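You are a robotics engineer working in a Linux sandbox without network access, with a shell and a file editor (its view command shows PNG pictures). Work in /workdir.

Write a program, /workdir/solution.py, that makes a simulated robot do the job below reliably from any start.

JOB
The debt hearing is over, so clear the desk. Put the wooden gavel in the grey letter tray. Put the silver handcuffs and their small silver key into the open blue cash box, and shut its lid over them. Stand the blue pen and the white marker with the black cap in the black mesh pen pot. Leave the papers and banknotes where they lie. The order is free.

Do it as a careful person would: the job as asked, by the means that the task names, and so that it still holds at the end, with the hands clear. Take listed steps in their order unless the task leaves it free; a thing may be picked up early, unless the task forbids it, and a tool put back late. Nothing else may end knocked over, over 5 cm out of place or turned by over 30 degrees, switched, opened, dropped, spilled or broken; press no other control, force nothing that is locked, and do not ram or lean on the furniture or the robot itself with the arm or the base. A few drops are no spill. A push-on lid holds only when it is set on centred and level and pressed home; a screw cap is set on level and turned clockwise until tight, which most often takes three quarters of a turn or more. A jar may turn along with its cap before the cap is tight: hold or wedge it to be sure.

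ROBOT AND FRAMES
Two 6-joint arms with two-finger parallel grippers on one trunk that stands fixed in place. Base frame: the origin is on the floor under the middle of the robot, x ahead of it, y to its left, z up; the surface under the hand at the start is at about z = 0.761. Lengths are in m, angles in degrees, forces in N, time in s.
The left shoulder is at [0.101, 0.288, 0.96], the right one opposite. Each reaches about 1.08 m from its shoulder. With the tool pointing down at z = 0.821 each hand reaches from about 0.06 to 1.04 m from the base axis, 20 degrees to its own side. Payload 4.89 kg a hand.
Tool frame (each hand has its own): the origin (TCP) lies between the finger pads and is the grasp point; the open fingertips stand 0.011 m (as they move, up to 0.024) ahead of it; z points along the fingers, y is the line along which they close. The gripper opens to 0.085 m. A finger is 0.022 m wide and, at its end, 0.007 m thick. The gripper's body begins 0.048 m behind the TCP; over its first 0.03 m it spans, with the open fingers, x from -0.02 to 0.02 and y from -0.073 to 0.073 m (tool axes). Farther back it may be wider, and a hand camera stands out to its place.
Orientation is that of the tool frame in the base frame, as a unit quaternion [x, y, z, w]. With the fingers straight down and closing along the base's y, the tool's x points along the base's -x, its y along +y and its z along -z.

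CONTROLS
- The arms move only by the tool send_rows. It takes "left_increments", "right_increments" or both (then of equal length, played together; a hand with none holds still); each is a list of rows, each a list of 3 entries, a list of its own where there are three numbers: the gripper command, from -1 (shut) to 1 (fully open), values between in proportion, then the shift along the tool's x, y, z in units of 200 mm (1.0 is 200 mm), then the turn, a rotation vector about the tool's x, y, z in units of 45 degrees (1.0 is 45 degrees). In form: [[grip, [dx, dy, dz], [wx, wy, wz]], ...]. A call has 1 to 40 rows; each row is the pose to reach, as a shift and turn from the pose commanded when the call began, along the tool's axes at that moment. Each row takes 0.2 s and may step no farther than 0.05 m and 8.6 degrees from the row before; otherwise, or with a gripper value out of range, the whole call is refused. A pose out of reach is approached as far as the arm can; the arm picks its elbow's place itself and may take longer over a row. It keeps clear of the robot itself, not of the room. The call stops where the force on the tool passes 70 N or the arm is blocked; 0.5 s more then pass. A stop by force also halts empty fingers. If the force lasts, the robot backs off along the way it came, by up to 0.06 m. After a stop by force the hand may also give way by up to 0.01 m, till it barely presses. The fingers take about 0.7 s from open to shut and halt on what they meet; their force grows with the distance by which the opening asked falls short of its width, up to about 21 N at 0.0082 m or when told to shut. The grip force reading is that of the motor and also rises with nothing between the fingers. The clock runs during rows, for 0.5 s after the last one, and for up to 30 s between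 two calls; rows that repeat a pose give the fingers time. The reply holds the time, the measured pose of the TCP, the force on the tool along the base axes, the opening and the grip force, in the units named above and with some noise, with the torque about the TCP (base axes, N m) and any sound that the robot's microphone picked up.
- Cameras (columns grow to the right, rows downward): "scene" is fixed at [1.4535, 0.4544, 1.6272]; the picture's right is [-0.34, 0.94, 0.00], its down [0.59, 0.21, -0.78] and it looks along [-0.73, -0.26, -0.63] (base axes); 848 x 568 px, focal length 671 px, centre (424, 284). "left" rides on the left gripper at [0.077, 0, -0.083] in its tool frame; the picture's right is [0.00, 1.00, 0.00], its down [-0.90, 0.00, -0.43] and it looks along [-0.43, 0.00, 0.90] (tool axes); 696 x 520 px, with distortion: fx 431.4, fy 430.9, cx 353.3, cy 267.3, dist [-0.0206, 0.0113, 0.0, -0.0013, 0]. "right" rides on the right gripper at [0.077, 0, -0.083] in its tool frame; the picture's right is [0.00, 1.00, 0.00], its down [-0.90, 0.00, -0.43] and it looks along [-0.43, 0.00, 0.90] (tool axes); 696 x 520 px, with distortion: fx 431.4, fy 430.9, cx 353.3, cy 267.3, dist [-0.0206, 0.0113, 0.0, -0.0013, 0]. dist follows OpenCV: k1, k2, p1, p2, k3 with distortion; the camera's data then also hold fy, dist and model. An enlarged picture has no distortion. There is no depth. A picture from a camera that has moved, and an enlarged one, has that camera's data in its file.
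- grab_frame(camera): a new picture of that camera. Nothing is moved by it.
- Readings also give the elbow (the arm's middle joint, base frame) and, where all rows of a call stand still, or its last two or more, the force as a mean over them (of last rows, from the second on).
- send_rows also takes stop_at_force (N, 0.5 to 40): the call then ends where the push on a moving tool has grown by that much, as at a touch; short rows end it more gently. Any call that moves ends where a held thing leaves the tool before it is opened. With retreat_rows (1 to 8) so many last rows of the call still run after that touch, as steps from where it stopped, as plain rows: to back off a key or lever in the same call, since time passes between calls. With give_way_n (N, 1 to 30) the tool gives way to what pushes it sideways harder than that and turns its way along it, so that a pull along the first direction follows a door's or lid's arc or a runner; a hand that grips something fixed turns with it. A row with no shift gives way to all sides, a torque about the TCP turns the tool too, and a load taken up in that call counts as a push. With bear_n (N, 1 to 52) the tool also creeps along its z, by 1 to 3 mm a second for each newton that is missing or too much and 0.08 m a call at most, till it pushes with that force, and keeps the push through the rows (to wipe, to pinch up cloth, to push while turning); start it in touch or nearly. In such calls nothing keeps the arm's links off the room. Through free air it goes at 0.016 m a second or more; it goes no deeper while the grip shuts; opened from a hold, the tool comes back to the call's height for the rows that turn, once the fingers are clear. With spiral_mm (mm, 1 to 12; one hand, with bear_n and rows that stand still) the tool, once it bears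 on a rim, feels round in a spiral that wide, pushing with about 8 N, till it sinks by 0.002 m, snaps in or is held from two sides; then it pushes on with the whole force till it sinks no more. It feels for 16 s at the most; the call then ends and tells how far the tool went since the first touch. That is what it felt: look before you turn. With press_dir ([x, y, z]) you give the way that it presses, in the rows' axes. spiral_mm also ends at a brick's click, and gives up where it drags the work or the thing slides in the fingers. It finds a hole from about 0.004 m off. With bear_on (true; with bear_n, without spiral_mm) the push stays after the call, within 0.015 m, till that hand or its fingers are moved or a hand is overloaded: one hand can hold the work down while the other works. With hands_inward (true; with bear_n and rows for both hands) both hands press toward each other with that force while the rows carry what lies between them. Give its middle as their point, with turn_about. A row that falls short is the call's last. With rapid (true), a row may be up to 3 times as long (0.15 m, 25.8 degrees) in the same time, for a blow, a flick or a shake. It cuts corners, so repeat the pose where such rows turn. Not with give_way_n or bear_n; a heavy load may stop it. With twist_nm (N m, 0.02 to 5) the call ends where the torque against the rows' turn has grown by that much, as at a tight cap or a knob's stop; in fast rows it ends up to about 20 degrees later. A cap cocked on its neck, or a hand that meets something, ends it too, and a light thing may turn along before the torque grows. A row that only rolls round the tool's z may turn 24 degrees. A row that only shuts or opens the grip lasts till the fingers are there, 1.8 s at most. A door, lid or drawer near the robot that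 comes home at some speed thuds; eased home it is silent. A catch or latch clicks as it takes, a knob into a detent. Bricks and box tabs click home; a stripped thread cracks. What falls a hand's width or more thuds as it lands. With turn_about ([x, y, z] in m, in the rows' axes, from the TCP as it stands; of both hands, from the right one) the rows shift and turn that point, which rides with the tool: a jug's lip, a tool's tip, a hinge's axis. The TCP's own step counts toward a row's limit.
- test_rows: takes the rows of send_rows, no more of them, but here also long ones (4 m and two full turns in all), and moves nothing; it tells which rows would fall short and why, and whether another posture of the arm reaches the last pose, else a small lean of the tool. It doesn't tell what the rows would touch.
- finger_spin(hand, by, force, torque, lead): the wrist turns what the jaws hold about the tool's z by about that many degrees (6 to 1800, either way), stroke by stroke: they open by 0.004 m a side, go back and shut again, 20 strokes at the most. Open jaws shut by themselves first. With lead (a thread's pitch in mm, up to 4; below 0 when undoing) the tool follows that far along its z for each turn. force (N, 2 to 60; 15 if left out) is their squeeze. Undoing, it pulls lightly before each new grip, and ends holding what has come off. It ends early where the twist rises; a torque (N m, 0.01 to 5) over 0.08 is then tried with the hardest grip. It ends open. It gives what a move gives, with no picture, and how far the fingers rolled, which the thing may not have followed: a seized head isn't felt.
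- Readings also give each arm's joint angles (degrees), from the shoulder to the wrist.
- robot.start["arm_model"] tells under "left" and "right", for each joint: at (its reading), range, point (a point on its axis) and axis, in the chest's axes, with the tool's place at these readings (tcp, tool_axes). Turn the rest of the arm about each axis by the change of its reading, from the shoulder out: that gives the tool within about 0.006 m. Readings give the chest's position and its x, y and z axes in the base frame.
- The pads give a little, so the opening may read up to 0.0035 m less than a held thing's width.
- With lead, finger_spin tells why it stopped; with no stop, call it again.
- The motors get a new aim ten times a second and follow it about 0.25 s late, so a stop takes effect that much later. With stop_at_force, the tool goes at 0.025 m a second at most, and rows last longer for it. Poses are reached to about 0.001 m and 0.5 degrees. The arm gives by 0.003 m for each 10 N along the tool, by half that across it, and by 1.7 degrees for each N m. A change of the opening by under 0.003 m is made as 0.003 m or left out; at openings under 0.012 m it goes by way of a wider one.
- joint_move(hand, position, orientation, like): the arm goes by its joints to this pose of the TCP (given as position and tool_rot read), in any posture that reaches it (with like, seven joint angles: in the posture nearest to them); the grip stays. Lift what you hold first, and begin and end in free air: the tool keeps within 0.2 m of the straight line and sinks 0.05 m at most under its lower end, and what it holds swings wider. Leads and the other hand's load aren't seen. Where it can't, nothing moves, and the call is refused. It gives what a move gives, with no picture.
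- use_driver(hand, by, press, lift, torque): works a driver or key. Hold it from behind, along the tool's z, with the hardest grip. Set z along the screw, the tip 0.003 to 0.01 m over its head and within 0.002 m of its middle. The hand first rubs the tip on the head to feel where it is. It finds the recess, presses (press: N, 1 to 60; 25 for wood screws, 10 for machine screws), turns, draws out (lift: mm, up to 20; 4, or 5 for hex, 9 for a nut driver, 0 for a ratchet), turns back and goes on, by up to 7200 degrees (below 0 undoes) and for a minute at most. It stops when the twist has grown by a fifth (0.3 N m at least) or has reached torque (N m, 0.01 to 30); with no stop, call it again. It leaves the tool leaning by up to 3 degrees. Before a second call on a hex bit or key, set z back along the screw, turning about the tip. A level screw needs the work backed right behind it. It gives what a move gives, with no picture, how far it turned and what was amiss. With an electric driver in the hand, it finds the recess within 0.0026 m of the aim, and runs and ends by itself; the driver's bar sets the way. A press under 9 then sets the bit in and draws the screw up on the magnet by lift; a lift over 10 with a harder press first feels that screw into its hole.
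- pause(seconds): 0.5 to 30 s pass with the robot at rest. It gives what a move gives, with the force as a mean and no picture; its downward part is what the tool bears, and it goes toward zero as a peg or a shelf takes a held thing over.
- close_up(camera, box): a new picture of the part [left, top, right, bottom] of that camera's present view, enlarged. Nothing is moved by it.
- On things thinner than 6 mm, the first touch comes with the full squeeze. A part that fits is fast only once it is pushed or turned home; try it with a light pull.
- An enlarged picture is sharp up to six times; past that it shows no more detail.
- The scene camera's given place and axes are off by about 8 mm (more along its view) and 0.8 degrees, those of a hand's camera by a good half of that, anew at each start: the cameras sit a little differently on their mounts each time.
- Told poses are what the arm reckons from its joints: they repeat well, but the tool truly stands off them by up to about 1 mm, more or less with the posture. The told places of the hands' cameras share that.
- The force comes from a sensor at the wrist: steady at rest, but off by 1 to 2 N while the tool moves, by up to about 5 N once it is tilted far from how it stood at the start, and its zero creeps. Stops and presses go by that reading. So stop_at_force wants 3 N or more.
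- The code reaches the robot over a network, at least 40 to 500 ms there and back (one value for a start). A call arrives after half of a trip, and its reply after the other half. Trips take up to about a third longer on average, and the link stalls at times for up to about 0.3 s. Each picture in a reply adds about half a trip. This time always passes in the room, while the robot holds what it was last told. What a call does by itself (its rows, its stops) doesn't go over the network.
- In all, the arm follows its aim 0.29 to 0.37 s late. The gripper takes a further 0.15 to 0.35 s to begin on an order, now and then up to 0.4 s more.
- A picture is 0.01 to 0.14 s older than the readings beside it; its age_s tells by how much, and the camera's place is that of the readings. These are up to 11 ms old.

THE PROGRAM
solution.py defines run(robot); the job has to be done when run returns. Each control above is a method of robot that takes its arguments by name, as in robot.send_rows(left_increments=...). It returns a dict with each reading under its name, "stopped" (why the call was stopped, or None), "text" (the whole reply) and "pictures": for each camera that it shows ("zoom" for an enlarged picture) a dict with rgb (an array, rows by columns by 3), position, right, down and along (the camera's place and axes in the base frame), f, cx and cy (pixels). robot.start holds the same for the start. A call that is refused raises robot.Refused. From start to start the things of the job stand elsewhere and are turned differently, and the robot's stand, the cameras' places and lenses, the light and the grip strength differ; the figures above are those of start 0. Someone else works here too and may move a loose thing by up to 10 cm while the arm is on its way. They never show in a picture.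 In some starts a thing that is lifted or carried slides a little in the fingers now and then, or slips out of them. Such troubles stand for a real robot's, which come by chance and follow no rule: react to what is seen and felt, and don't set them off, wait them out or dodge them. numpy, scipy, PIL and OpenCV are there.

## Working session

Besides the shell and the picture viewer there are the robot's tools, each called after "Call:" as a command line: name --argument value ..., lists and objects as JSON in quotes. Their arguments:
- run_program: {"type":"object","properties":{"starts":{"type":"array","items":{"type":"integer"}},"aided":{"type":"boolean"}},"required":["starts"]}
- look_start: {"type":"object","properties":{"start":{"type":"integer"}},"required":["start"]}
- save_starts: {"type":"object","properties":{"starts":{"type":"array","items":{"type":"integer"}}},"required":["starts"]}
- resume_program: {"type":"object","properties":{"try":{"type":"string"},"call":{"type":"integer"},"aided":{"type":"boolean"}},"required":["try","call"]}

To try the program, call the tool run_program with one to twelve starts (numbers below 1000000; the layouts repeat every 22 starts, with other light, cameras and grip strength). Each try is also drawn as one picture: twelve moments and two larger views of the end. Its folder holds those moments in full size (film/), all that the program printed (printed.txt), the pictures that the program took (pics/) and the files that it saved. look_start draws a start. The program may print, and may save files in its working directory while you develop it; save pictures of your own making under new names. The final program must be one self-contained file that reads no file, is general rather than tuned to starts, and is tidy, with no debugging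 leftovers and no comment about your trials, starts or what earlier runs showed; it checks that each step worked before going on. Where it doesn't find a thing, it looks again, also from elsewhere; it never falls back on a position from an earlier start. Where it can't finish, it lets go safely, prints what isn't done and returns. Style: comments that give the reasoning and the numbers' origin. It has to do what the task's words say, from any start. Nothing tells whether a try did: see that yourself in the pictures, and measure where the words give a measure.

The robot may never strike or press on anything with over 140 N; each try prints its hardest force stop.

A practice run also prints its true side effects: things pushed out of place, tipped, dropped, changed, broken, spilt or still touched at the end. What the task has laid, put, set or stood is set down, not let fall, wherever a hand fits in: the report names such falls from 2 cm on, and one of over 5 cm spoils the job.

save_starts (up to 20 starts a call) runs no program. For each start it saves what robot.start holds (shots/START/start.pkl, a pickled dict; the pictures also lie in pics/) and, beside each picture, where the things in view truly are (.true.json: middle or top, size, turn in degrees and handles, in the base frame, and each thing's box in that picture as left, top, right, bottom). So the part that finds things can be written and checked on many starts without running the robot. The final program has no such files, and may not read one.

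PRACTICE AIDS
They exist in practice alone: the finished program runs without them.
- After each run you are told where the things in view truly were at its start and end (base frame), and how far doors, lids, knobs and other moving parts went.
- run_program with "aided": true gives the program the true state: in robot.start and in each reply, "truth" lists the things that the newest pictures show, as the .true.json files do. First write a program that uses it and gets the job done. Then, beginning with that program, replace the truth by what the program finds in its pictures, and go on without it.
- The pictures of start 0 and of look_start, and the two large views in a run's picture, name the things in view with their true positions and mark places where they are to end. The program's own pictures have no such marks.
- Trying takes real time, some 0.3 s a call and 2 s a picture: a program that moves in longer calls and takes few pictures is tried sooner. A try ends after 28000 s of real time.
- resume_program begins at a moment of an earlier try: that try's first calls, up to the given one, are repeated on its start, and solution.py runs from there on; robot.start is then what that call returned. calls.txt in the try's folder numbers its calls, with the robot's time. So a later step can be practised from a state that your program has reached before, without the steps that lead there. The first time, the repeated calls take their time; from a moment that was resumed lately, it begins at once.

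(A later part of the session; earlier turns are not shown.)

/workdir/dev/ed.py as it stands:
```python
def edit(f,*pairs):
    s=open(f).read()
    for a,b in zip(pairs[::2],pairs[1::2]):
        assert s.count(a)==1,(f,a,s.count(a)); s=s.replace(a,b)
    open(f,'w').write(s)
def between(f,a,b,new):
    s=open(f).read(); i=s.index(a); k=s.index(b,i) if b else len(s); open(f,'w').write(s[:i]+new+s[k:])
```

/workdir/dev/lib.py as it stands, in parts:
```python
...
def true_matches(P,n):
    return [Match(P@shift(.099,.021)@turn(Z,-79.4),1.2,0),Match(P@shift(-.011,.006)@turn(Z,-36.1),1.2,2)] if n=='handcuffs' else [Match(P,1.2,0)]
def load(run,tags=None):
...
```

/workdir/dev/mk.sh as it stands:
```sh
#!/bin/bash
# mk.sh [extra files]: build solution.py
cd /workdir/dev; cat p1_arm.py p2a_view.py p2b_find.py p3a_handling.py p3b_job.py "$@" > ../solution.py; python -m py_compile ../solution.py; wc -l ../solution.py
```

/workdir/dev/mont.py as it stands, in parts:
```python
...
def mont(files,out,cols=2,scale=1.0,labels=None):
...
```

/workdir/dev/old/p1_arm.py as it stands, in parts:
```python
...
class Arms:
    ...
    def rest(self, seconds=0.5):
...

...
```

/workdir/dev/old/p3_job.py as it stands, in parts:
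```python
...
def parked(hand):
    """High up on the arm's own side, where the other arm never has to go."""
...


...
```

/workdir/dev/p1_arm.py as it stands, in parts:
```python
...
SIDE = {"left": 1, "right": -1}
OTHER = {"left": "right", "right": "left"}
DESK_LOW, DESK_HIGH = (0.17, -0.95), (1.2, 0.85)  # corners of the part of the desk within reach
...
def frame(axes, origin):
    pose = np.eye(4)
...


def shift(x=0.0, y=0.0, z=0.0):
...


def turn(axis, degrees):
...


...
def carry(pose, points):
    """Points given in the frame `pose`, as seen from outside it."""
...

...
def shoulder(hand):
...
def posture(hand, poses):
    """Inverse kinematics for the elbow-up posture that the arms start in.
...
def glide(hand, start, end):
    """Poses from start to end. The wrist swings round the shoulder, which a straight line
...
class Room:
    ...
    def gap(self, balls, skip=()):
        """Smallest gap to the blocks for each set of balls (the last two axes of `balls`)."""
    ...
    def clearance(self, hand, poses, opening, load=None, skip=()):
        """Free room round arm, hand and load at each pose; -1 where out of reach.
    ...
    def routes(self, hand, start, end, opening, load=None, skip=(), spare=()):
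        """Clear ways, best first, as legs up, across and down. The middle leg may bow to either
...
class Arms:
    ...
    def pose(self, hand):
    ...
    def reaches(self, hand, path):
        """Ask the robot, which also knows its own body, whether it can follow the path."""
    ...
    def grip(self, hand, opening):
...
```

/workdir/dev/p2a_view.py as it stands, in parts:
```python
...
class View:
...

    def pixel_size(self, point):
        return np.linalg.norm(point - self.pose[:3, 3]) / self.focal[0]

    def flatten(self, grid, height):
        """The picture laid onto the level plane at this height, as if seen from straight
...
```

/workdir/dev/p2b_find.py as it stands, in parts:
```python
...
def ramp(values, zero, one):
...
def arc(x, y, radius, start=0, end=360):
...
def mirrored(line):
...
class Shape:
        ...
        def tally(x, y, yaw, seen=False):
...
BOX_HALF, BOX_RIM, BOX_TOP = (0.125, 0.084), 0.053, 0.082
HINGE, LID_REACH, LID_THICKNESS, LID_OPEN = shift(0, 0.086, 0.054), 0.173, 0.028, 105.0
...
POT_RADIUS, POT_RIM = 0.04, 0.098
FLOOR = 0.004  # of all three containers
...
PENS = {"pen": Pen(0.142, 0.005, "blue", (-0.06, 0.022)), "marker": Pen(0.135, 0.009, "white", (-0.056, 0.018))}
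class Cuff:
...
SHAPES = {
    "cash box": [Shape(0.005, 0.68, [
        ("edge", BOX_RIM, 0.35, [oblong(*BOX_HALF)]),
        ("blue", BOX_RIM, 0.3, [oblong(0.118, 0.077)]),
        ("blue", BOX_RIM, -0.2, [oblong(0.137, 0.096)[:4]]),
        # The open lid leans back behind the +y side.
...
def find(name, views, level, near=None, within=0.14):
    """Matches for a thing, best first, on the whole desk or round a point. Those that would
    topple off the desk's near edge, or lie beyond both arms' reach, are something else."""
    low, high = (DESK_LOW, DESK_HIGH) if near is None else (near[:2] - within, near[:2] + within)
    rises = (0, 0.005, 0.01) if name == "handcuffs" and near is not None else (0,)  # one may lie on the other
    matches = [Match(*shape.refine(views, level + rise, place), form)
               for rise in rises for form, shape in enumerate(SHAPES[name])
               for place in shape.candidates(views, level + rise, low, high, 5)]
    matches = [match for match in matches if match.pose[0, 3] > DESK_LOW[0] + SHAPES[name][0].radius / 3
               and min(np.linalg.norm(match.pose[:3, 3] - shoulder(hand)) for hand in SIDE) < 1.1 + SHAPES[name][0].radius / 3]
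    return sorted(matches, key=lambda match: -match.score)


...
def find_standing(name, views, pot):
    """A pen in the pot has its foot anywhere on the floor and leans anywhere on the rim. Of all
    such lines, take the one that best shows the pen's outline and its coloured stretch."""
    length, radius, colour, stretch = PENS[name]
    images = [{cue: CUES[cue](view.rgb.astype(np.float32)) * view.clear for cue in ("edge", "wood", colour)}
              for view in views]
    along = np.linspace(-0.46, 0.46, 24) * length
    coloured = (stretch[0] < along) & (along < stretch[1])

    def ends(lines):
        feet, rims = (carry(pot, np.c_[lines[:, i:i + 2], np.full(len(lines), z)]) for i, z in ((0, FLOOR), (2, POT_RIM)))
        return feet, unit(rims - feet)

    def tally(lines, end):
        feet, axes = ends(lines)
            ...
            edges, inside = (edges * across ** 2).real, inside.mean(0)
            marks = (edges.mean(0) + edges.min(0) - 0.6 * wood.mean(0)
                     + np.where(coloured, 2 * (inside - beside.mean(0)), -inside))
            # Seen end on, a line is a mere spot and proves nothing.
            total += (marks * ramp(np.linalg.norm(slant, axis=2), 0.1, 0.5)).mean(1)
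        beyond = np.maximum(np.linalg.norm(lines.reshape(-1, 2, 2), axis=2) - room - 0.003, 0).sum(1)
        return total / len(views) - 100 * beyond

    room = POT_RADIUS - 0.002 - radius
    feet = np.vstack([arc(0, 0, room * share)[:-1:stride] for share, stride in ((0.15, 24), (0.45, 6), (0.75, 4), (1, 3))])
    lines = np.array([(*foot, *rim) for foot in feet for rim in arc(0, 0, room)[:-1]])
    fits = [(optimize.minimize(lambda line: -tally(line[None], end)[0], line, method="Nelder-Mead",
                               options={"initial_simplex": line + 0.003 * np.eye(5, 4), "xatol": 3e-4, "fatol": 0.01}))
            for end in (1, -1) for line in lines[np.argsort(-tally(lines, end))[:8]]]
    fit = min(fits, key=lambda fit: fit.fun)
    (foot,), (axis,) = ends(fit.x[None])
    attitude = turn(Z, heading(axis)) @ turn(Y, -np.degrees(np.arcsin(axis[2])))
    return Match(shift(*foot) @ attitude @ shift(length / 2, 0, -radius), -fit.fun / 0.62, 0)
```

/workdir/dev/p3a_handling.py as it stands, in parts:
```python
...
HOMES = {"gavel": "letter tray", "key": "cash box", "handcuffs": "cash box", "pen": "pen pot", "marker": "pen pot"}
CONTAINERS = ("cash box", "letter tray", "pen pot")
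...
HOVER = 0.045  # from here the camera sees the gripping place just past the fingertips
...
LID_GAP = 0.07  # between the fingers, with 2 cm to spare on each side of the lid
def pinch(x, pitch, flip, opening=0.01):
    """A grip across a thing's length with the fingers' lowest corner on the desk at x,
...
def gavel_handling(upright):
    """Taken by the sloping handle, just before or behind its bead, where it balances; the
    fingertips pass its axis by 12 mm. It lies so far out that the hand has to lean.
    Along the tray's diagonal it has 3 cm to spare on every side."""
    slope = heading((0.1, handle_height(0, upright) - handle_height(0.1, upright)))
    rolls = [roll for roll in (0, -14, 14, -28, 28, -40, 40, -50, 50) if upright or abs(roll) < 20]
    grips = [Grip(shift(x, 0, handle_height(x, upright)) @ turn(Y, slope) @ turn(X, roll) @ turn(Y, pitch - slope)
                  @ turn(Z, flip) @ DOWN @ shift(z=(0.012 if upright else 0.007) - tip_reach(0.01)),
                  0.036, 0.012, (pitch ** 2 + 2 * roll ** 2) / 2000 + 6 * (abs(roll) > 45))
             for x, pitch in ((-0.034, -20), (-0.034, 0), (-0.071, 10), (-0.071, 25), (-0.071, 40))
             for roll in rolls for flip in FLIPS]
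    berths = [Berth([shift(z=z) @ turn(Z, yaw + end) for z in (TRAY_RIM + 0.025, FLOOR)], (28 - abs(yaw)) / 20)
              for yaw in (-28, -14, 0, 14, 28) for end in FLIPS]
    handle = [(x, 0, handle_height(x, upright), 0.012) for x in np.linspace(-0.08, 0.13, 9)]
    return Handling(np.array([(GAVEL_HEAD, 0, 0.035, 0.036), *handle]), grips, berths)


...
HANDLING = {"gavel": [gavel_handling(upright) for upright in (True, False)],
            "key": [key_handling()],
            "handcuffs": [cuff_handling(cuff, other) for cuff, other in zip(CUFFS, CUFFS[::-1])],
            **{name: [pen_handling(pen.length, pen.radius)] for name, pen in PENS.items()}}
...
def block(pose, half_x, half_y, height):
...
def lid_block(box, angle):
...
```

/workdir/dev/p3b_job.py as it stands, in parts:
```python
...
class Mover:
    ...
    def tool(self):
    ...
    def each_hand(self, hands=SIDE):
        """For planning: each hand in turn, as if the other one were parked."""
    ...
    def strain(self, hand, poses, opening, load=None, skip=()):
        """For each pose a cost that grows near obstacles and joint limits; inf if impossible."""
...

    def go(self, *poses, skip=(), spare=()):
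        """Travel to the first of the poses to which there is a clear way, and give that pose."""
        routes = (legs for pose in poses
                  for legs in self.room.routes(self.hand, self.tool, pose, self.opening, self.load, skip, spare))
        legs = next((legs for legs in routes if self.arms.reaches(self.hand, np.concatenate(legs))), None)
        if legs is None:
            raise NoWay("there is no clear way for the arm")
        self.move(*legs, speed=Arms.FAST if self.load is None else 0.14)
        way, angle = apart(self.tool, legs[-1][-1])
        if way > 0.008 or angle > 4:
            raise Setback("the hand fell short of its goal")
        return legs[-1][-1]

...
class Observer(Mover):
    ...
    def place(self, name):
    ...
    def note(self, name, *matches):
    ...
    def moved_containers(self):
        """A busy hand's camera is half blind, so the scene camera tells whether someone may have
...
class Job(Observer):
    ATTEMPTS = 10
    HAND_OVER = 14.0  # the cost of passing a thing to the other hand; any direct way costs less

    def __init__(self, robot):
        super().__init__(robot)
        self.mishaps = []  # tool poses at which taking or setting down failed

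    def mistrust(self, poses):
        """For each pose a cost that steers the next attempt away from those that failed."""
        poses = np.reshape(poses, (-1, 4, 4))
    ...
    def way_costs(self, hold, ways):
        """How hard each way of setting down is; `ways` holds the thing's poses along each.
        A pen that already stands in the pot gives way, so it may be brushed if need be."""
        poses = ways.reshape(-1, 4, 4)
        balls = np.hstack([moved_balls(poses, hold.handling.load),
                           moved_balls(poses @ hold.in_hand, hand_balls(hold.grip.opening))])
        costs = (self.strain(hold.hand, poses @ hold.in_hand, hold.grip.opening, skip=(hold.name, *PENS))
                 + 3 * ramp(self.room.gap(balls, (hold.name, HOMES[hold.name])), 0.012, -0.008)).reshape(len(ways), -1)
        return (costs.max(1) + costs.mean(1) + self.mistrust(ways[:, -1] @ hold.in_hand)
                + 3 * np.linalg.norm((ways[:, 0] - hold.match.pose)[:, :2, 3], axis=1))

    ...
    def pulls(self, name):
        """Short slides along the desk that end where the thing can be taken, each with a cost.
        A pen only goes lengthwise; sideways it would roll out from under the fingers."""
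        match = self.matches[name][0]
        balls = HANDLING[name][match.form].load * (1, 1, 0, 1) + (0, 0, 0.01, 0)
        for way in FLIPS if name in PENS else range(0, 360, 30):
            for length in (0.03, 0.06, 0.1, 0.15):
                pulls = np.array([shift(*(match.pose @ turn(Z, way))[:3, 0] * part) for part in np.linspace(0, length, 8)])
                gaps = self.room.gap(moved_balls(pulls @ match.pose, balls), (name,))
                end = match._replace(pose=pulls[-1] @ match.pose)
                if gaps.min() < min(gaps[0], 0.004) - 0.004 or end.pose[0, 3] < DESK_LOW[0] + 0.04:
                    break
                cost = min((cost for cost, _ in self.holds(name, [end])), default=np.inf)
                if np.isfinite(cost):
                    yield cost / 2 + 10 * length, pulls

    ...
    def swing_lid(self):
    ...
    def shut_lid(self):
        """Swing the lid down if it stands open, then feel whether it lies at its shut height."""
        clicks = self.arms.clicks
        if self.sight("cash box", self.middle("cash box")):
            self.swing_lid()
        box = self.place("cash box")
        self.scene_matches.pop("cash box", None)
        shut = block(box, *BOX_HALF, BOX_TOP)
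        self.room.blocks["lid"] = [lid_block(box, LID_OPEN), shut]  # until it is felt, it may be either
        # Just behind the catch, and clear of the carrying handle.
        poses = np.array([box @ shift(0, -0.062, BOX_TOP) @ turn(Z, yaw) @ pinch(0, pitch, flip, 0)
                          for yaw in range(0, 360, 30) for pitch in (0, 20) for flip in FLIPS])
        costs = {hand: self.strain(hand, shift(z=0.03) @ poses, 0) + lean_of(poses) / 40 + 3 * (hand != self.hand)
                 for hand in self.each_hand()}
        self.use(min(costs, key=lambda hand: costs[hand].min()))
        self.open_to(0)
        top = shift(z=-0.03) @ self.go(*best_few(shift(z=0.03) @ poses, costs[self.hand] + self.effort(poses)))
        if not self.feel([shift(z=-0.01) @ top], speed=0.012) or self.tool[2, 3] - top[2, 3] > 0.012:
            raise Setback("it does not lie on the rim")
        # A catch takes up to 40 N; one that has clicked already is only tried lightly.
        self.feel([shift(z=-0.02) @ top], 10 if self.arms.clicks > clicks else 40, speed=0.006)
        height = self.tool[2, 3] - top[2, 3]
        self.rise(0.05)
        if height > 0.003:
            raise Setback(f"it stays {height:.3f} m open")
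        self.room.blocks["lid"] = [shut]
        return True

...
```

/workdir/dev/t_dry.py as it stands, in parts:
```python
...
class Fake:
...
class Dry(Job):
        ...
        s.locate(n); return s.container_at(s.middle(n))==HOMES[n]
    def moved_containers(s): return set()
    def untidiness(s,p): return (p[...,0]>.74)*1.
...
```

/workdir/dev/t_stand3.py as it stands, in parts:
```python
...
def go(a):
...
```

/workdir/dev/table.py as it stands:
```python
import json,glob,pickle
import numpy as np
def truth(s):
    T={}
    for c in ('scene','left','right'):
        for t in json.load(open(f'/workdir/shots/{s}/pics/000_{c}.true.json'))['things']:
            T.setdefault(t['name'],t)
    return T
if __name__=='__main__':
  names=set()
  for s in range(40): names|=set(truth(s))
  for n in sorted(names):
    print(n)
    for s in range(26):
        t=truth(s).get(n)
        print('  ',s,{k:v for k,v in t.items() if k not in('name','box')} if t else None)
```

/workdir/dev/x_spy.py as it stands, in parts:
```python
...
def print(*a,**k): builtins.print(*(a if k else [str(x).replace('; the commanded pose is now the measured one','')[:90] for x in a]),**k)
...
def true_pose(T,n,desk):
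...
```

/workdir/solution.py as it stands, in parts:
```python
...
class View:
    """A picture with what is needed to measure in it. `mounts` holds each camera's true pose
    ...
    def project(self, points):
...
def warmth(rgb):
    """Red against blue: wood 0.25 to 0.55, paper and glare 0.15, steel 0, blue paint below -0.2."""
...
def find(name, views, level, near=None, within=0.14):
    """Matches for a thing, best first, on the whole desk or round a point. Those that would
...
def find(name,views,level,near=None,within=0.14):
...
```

```bash
cd /workdir/dev; cat > t_dbg.py <<'E'
from t_dry import *
j=Dry(Fake(pickle.load(open(f'/workdir/shots/3/start.pkl','rb')))); T=truth(3)
for k in CONTAINERS: j.note(k,*true_matches(true_pose(T,k,.761),k))
G=HANDLING['gavel'][0].grips
for y in (-.2,-.12,-.05,0,.05,.1):
    row=[]
    for lim in (5,99):
        best=0
        for x in np.arange(.98,1.12,.005):
            P=shift(x,y,.761)@turn(Z,-113)
            for h in j.each_hand():
                T=np.array([P@g.pose for g in G if g.cost<lim])
                if (np.isfinite(j.strain(h,T,.036))&np.isfinite(j.strain(h,shift(z=HOVER)@T,.036))).any(): best=x
        row.append(round(float(best),3))
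    print(y,row)
E
python t_dbg.py; cat p1_arm.py p2a_view.py p2b_find.py p3a_handling.py p3b_job.py | awk 'length>118{print NR": "length": "$0}'; python -m pyflakes --version 2>/dev/null; python -m pycodestyle --version 2>/dev/null
```

```text
-0.2 [1.07, 1.07]
-0.12 [1.045, 1.045]
-0.05 [1.02, 1.02]
0 [0.995, 0.995]
0.05 [1.0, 1.0]
0.1 [1.025, 1.025]
782: 121:         parts += [("edge", height, edge, mirrored([start, end])), ("dark", height, dark, [[(start[0], 0), (end[0], 0)]])]
849: 127:                and min(np.linalg.norm(match.pose[:3, 3] - shoulder(hand)) for hand in SIDE) < 1.1 + SHAPES[name][0].radius / 3]
882: 122:         feet, rims = (carry(pot, np.c_[lines[:, i:i + 2], np.full(len(lines), z)]) for i, z in ((0, FLOOR), (2, POT_RIM)))
904: 123:     feet = np.vstack([arc(0, 0, room * share)[:-1:stride] for share, stride in ((0.15, 24), (0.45, 6), (0.75, 4), (1, 3))])
907: 119:                                options={"initial_simplex": line + 0.003 * np.eye(5, 4), "xatol": 3e-4, "fatol": 0.01}))
1108: 120:         path.append(frame(axes, edge) @ shift(0, LID_GAP / 2 - play, -depth) @ pinch(0, grip.slant, grip.flip, LID_GAP))
1477: 119:                  + 3 * ramp(self.room.gap(balls, (hold.name, HOMES[hold.name])), 0.012, -0.008)).reshape(len(ways), -1)
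1567: 123:                 pulls = np.array([shift(*(match.pose @ turn(Z, way))[:3, 0] * part) for part in np.linspace(0, length, 8)])
```

```bash
cd /workdir/dev; cat > /tmp/e5.py <<'E'
import sys; sys.path.insert(0,'/workdir/dev')
from ed import *
s=open('p1_arm.py').read()
open('p1_arm.py','w').write('''"""Clear the desk: gavel into the letter tray, key and handcuffs into the cash box, lid shut,
marker and pen into the pen pot.

The hands first survey the desk, which also calibrates their cameras and measures its height.
Then each thing goes through one loop: look for it closely, stop if it is in its container,
else choose hand, grip and resting place together, take it, carry it low and lower it until
it is felt to rest. A thing that slips or is moved is simply found again in the next round.
One arm works at a time while the other is parked.
"""

'''+s)
f='p2b_find.py'
edit(f,'''        parts += [("edge", height, edge, mirrored([start, end])), ("dark", height, dark, [[(start[0], 0), (end[0], 0)]])]
''','''        parts += [("edge", height, edge, mirrored([start, end])),
                  ("dark", height, dark, [[(start[0], 0), (end[0], 0)]])]
''','''    matches = [match for match in matches if match.pose[0, 3] > DESK_LOW[0] + SHAPES[name][0].radius / 3
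               and min(np.linalg.norm(match.pose[:3, 3] - shoulder(hand)) for hand in SIDE) < 1.1 + SHAPES[name][0].radius / 3]
''','''    extent = SHAPES[name][0].radius / 3
    matches = [match for match in matches if match.pose[0, 3] - extent > DESK_LOW[0]
               and any(np.linalg.norm(match.pose[:3, 3] - shoulder(hand)) - extent < 1.1 for hand in SIDE)]
''','''        feet, rims = (carry(pot, np.c_[lines[:, i:i + 2], np.full(len(lines), z)]) for i, z in ((0, FLOOR), (2, POT_RIM)))
''','''        """A line is the x and y of its foot, and then those of where it passes the rim."""
        feet, rims = (carry(pot, np.c_[points, np.full(len(lines), height)])
                      for points, height in ((lines[:, :2], FLOOR), (lines[:, 2:], POT_RIM)))
''','''    room = POT_RADIUS - 0.002 - radius
    feet = np.vstack([arc(0, 0, room * share)[:-1:stride] for share, stride in ((0.15, 24), (0.45, 6), (0.75, 4), (1, 3))])
''','''    rings = ((0.15, 24), (0.45, 6), (0.75, 4), (1, 3))  # these space the feet about 8 mm apart
    feet = np.vstack([arc(0, 0, room * share)[:-1:stride] for share, stride in rings])
''','''    length, radius, colour, stretch = PENS[name]
    images''','''    length, radius, colour, stretch = PENS[name]
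    room = POT_RADIUS - 0.002 - radius
    least = 0.62  # between what this pen and what the mesh or the other pen score
    images''','''    fits = [(optimize.minimize(lambda line: -tally(line[None], end)[0], line, method="Nelder-Mead",
                               options={"initial_simplex": line + 0.003 * np.eye(5, 4), "xatol": 3e-4, "fatol": 0.01}))
''','''    fits = [optimize.minimize(lambda line: -tally(line[None], end)[0], line, method="Nelder-Mead",
                              options={"initial_simplex": line + 0.003 * np.eye(5, 4), "xatol": 3e-4, "fatol": 0.01})
''','-fit.fun / 0.62','-fit.fun / least')
f='p3a_handling.py'
edit(f,'(0, -14, 14, -28, 28, -40, 40, -50, 50) if upright or abs(roll) < 20]','(0, -14, 14, -28, 28, -40, 40) if upright or abs(roll) < 20]',' + 6 * (abs(roll) > 45))',')',
'''        path.append(frame(axes, edge) @ shift(0, LID_GAP / 2 - play, -depth) @ pinch(0, grip.slant, grip.flip, LID_GAP))
''','''        path.append(frame(axes, edge) @ shift(0, LID_GAP / 2 - play, -depth)
                    @ pinch(0, grip.slant, grip.flip, LID_GAP))
''')
f='p3b_job.py'
edit(f,'''        costs = (self.strain(hold.hand, poses @ hold.in_hand, hold.grip.opening, skip=(hold.name, *PENS))
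                 + 3 * ramp(self.room.gap(balls, (hold.name, HOMES[hold.name])), 0.012, -0.008)).reshape(len(ways), -1)
''','''        strain = self.strain(hold.hand, poses @ hold.in_hand, hold.grip.opening, skip=(hold.name, *PENS))
        brushing = ramp(self.room.gap(balls, (hold.name, HOMES[hold.name])), 0.012, -0.008)
        costs = (strain + 3 * brushing).reshape(len(ways), -1)
''','''            for length in (0.03, 0.06, 0.1, 0.15):
                pulls = np.array([shift(*(match.pose @ turn(Z, way))[:3, 0] * part) for part in np.linspace(0, length, 8)])
''','''            ahead = (match.pose @ turn(Z, way))[:3, 0]
            for length in (0.03, 0.06, 0.1, 0.15):
                pulls = np.array([shift(*(ahead * part)) for part in np.linspace(0, length, 8)])
''','''    ATTEMPTS = 10
''','''    ATTEMPTS = 14  # each slip takes one, and so does the last look at the thing in its place
''','''        shut = block(box, *BOX_HALF, BOX_TOP)
        self.room.blocks["lid"] = [lid_block(box, LID_OPEN), shut]  # until it is felt, it may be either
''','''        clicked, shut = self.arms.clicks > clicks, block(box, *BOX_HALF, BOX_TOP)
        self.room.blocks["lid"] = [shut] if clicked else [shut, lid_block(box, LID_OPEN)]
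''','10 if self.arms.clicks > clicks else 40','10 if clicked else 40')
edit('t_dry.py',"    def moved_containers(s)","    def swing_lid(s): super().swing_lid(); s.arms.clicks+=1\n    def moved_containers(s)")
E
python /tmp/e5.py; ./mk.sh; python t_stand3.py "[(2,12),(3,12)]"; python t_mix.py "[(3,18)]"; python - <<'E'
import ast,re,collections
s=open('/workdir/solution.py').read(); t=ast.parse(s)
names=[n.name for n in ast.walk(t) if isinstance(n,(ast.FunctionDef,ast.ClassDef))]+re.findall(r'\b[A-Z][A-Z_]{2,}\b',s)
print('used once:',[n for n in set(names) if len(re.findall(r'\b'+n+r'\b',s))<2])
for fn in ast.walk(t):
    if isinstance(fn,ast.FunctionDef):
        c=collections.defaultdict(set)
        for n in ast.walk(fn):
            if isinstance(n,ast.Name): c[n.id].add(type(n.ctx).__name__)
            if isinstance(n,ast.arg): c[n.arg].add('Store')
        u=[k for k,v in c.items() if v=={'Store'} and k not in('_','self')]
        if u: print(fn.name,u)
E
```

```text
1806 ../solution.py
2 12 gr kr hr(f2 p0>12 pull0) [lid go: there is no clear way ] mr pr 365s 27s box 0.52 0.26 -105 gavel 0.95 -0.23
3 12 gr kr hr(f2 p0>12 pull0) [lid go: there is no clear way ] mr pr 390s 29s box 0.51 0.30 -105 gavel 0.94 -0.19
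3 18 gr kr hl(f2 p0>24 pull0) [lid go: there is no clear way ] mr pr 386s 29s box 0.41 0.24 -100
used once: ['TCP', 'FILLED', 'TM_CCOEFF_NORMED', 'pixel_size', 'INTER_LINEAR', 'INTER_CUBIC', 'WARP_INVERSE_MAP']
```

```bash
cd /workdir/dev; python - <<'E'
import sys; sys.path.insert(0,'/workdir/dev')
from ed import *
edit('p2a_view.py','''    def pixel_size(self, point):
        return np.linalg.norm(point - self.pose[:3, 3]) / self.focal[0]

''','')
E
cat > t_dbg.py <<'E'
from t_stand3 import *
g=Dry.go
def go2(s,*P,**k):
    try: return g(s,*P,**k)
    except NoWay:
        print(s.hand,len(P),s.tool[:3,3].round(3),posture(s.hand,s.tool)[0].round(),s.room.clearance(s.hand,s.tool,0),s.arms.pose(OTHER[s.hand])[:3,3],len(s.room.blocks['lid']))
        for p in P[:1]:
          for dz in (0,.06):
            a,b=shift(z=dz)@s.tool,shift(z=dz)@p
            path=np.array([a]+glide(s.hand,a,b)); print(s.room.clearance(s.hand,path,0).round(3),s.room.gap(posture(s.hand,path)[2]).round(2)); print(path[::2,:3,3].round(2).tolist())
        raise
Dry.go=go2
print(go((2,12)))
E
python t_dbg.py
```

```text
right 12 [0.417 0.253 0.941] [[ 65.  42.  91.  49. -44. -38.]] [0.01548837] [0.17402496 0.79295885 1.19571429] 1
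[ 0.015  0.005 -0.003 -0.003  0.006  0.022  0.042  0.037  0.032  0.028] [0.14 0.15 0.17 0.17 0.17 0.16 0.16 0.16 0.16 0.16]
[[0.42, 0.25, 0.94], [0.44, 0.27, 0.93], [0.45, 0.28, 0.92], [0.46, 0.28, 0.91], [0.46, 0.28, 0.9]]
[-0.002 -0.011 -0.018 -0.017 -0.007  0.011  0.035  0.06   0.079  0.088] [0.2  0.21 0.22 0.22 0.22 0.22 0.22 0.22 0.22 0.22]
[[0.42, 0.25, 1.0], [0.44, 0.27, 0.99], [0.45, 0.28, 0.98], [0.46, 0.28, 0.97], [0.46, 0.28, 0.96]]
2 12 gr kr hr(f2 p0>12 pull0) [lid go2/go: there is no clear way ] mr pr 365s 26s box 0.52 0.26 -105 gavel 0.95 -0.23
```

```bash
cd /workdir/dev; python - <<'E'
import sys; sys.path.insert(0,'/workdir/dev')
from ed import *
edit('p3b_job.py','''    def go(self, *poses, skip=(), spare=()):
''','''    def ways_to(self, poses, skip, spare):
        """Clear ways to any of the poses. An empty hand may, failing those, go round by its parking place."""
        def between(start, ends):
            for end in ends:
                yield from self.room.routes(self.hand, start, end, self.opening, self.load, skip, spare)

        yield from between(self.tool, poses)
        parking = self.room.parking(self.hand)
        out = next(between(self.tool, [parking]), None) if self.load is None else None
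        if out:
            yield from (out + back for back in between(parking, poses))

    def go(self, *poses, skip=(), spare=()):
''','''        routes = (legs for pose in poses
                  for legs in self.room.routes(self.hand, self.tool, pose, self.opening, self.load, skip, spare))
        legs = next((legs for legs in routes if self.arms.reaches(self.hand, np.concatenate(legs))), None)
''','''        legs = next((legs for legs in self.ways_to(poses, skip, spare)
                     if self.arms.reaches(self.hand, np.concatenate(legs))), None)
''')
E
./mk.sh; python t_stand3.py "[(2,12),(3,12)]"; python t_mix.py "[(3,18)]"; python t_dry.py 0.05 4 > dry0.txt; grep -E "\[|!" dry0.txt
```

```text
1814 ../solution.py
2 12 gr kr hr(f2 p0>12 pull0) Lr mr pr 387s 26s box 0.52 0.26 -105 gavel 0.95 -0.23
3 12 gr kr hr(f2 p0>12 pull0) Lr mr pr 409s 28s box 0.51 0.30 -105 gavel 0.94 -0.19
3 18 gr kr hl(f2 p0>24 pull0) Lr mr pr 399s 29s box 0.41 0.24 -100
0.05 4 1 ! gr kl hl(f2 p0>24 pull0) Ll mr pr 438s 27s
0.05 4 18 gr ! kl hl(f2 p0>36 pull0) Ll mr pr 418s 23s
0.05 4 20 ! gr kl hl(f2 p0>24 pull0) Ll mr pr 419s 29s
```

```bash
cd /workdir/dev; cat > t_check.py <<'E'
"""t_check.py RUNGLOB: the box's contents in the last two hand pictures that show it open -> m1.png"""
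from lib import *
import json
from table import truth
ims,labs=[],[]
for d in sorted(glob.glob('/workdir/runs/'+sys.argv[1])):
    s=int(d.split('start')[1]); c=np.array(truth(s%22)['cash box']['centre']); got=0
    for f in sorted(glob.glob(d+'/pics/*t.json'),key=lambda f:-int(os.path.basename(f).split('_')[0])):
        p=json.load(open(f)); p['rgb']=cv2.imread(f[:-4]+'png')[...,::-1].copy(); cam=f[:-5].split('_')[-1]
        if (warmth(p['rgb'].astype(np.float32))<-.15).mean()<.04: continue
        v=View(cam,p,{cam:np.eye(4)},0); M=find('cash box',[v],.76,c,.14)
        if not got:
            if not M or M[0].score<1.08: continue
            B=M[0].pose
        x,y=np.meshgrid(np.arange(-.15,.15,.001),np.arange(.105,-.105,-.001))
        px=v.project(carry(B,np.dstack([x,y,0*x+.006]))).astype(np.float32)
        im=cv2.remap(v.rgb,px[...,0],px[...,1],cv2.INTER_CUBIC); im=(255*(im/255)**.7).astype(np.uint8)
        ims.append(im[...,::-1]); labs.append('%d %s'%(s,os.path.basename(f)[:5])); got+=1
        if got==2: break
mont(ims,'/workdir/dev/m1.png',4,1,labs)
E
./mk.sh; cp ../solution.py /workdir/dev/old/v1.py
```

```text
1814 ../solution.py
```

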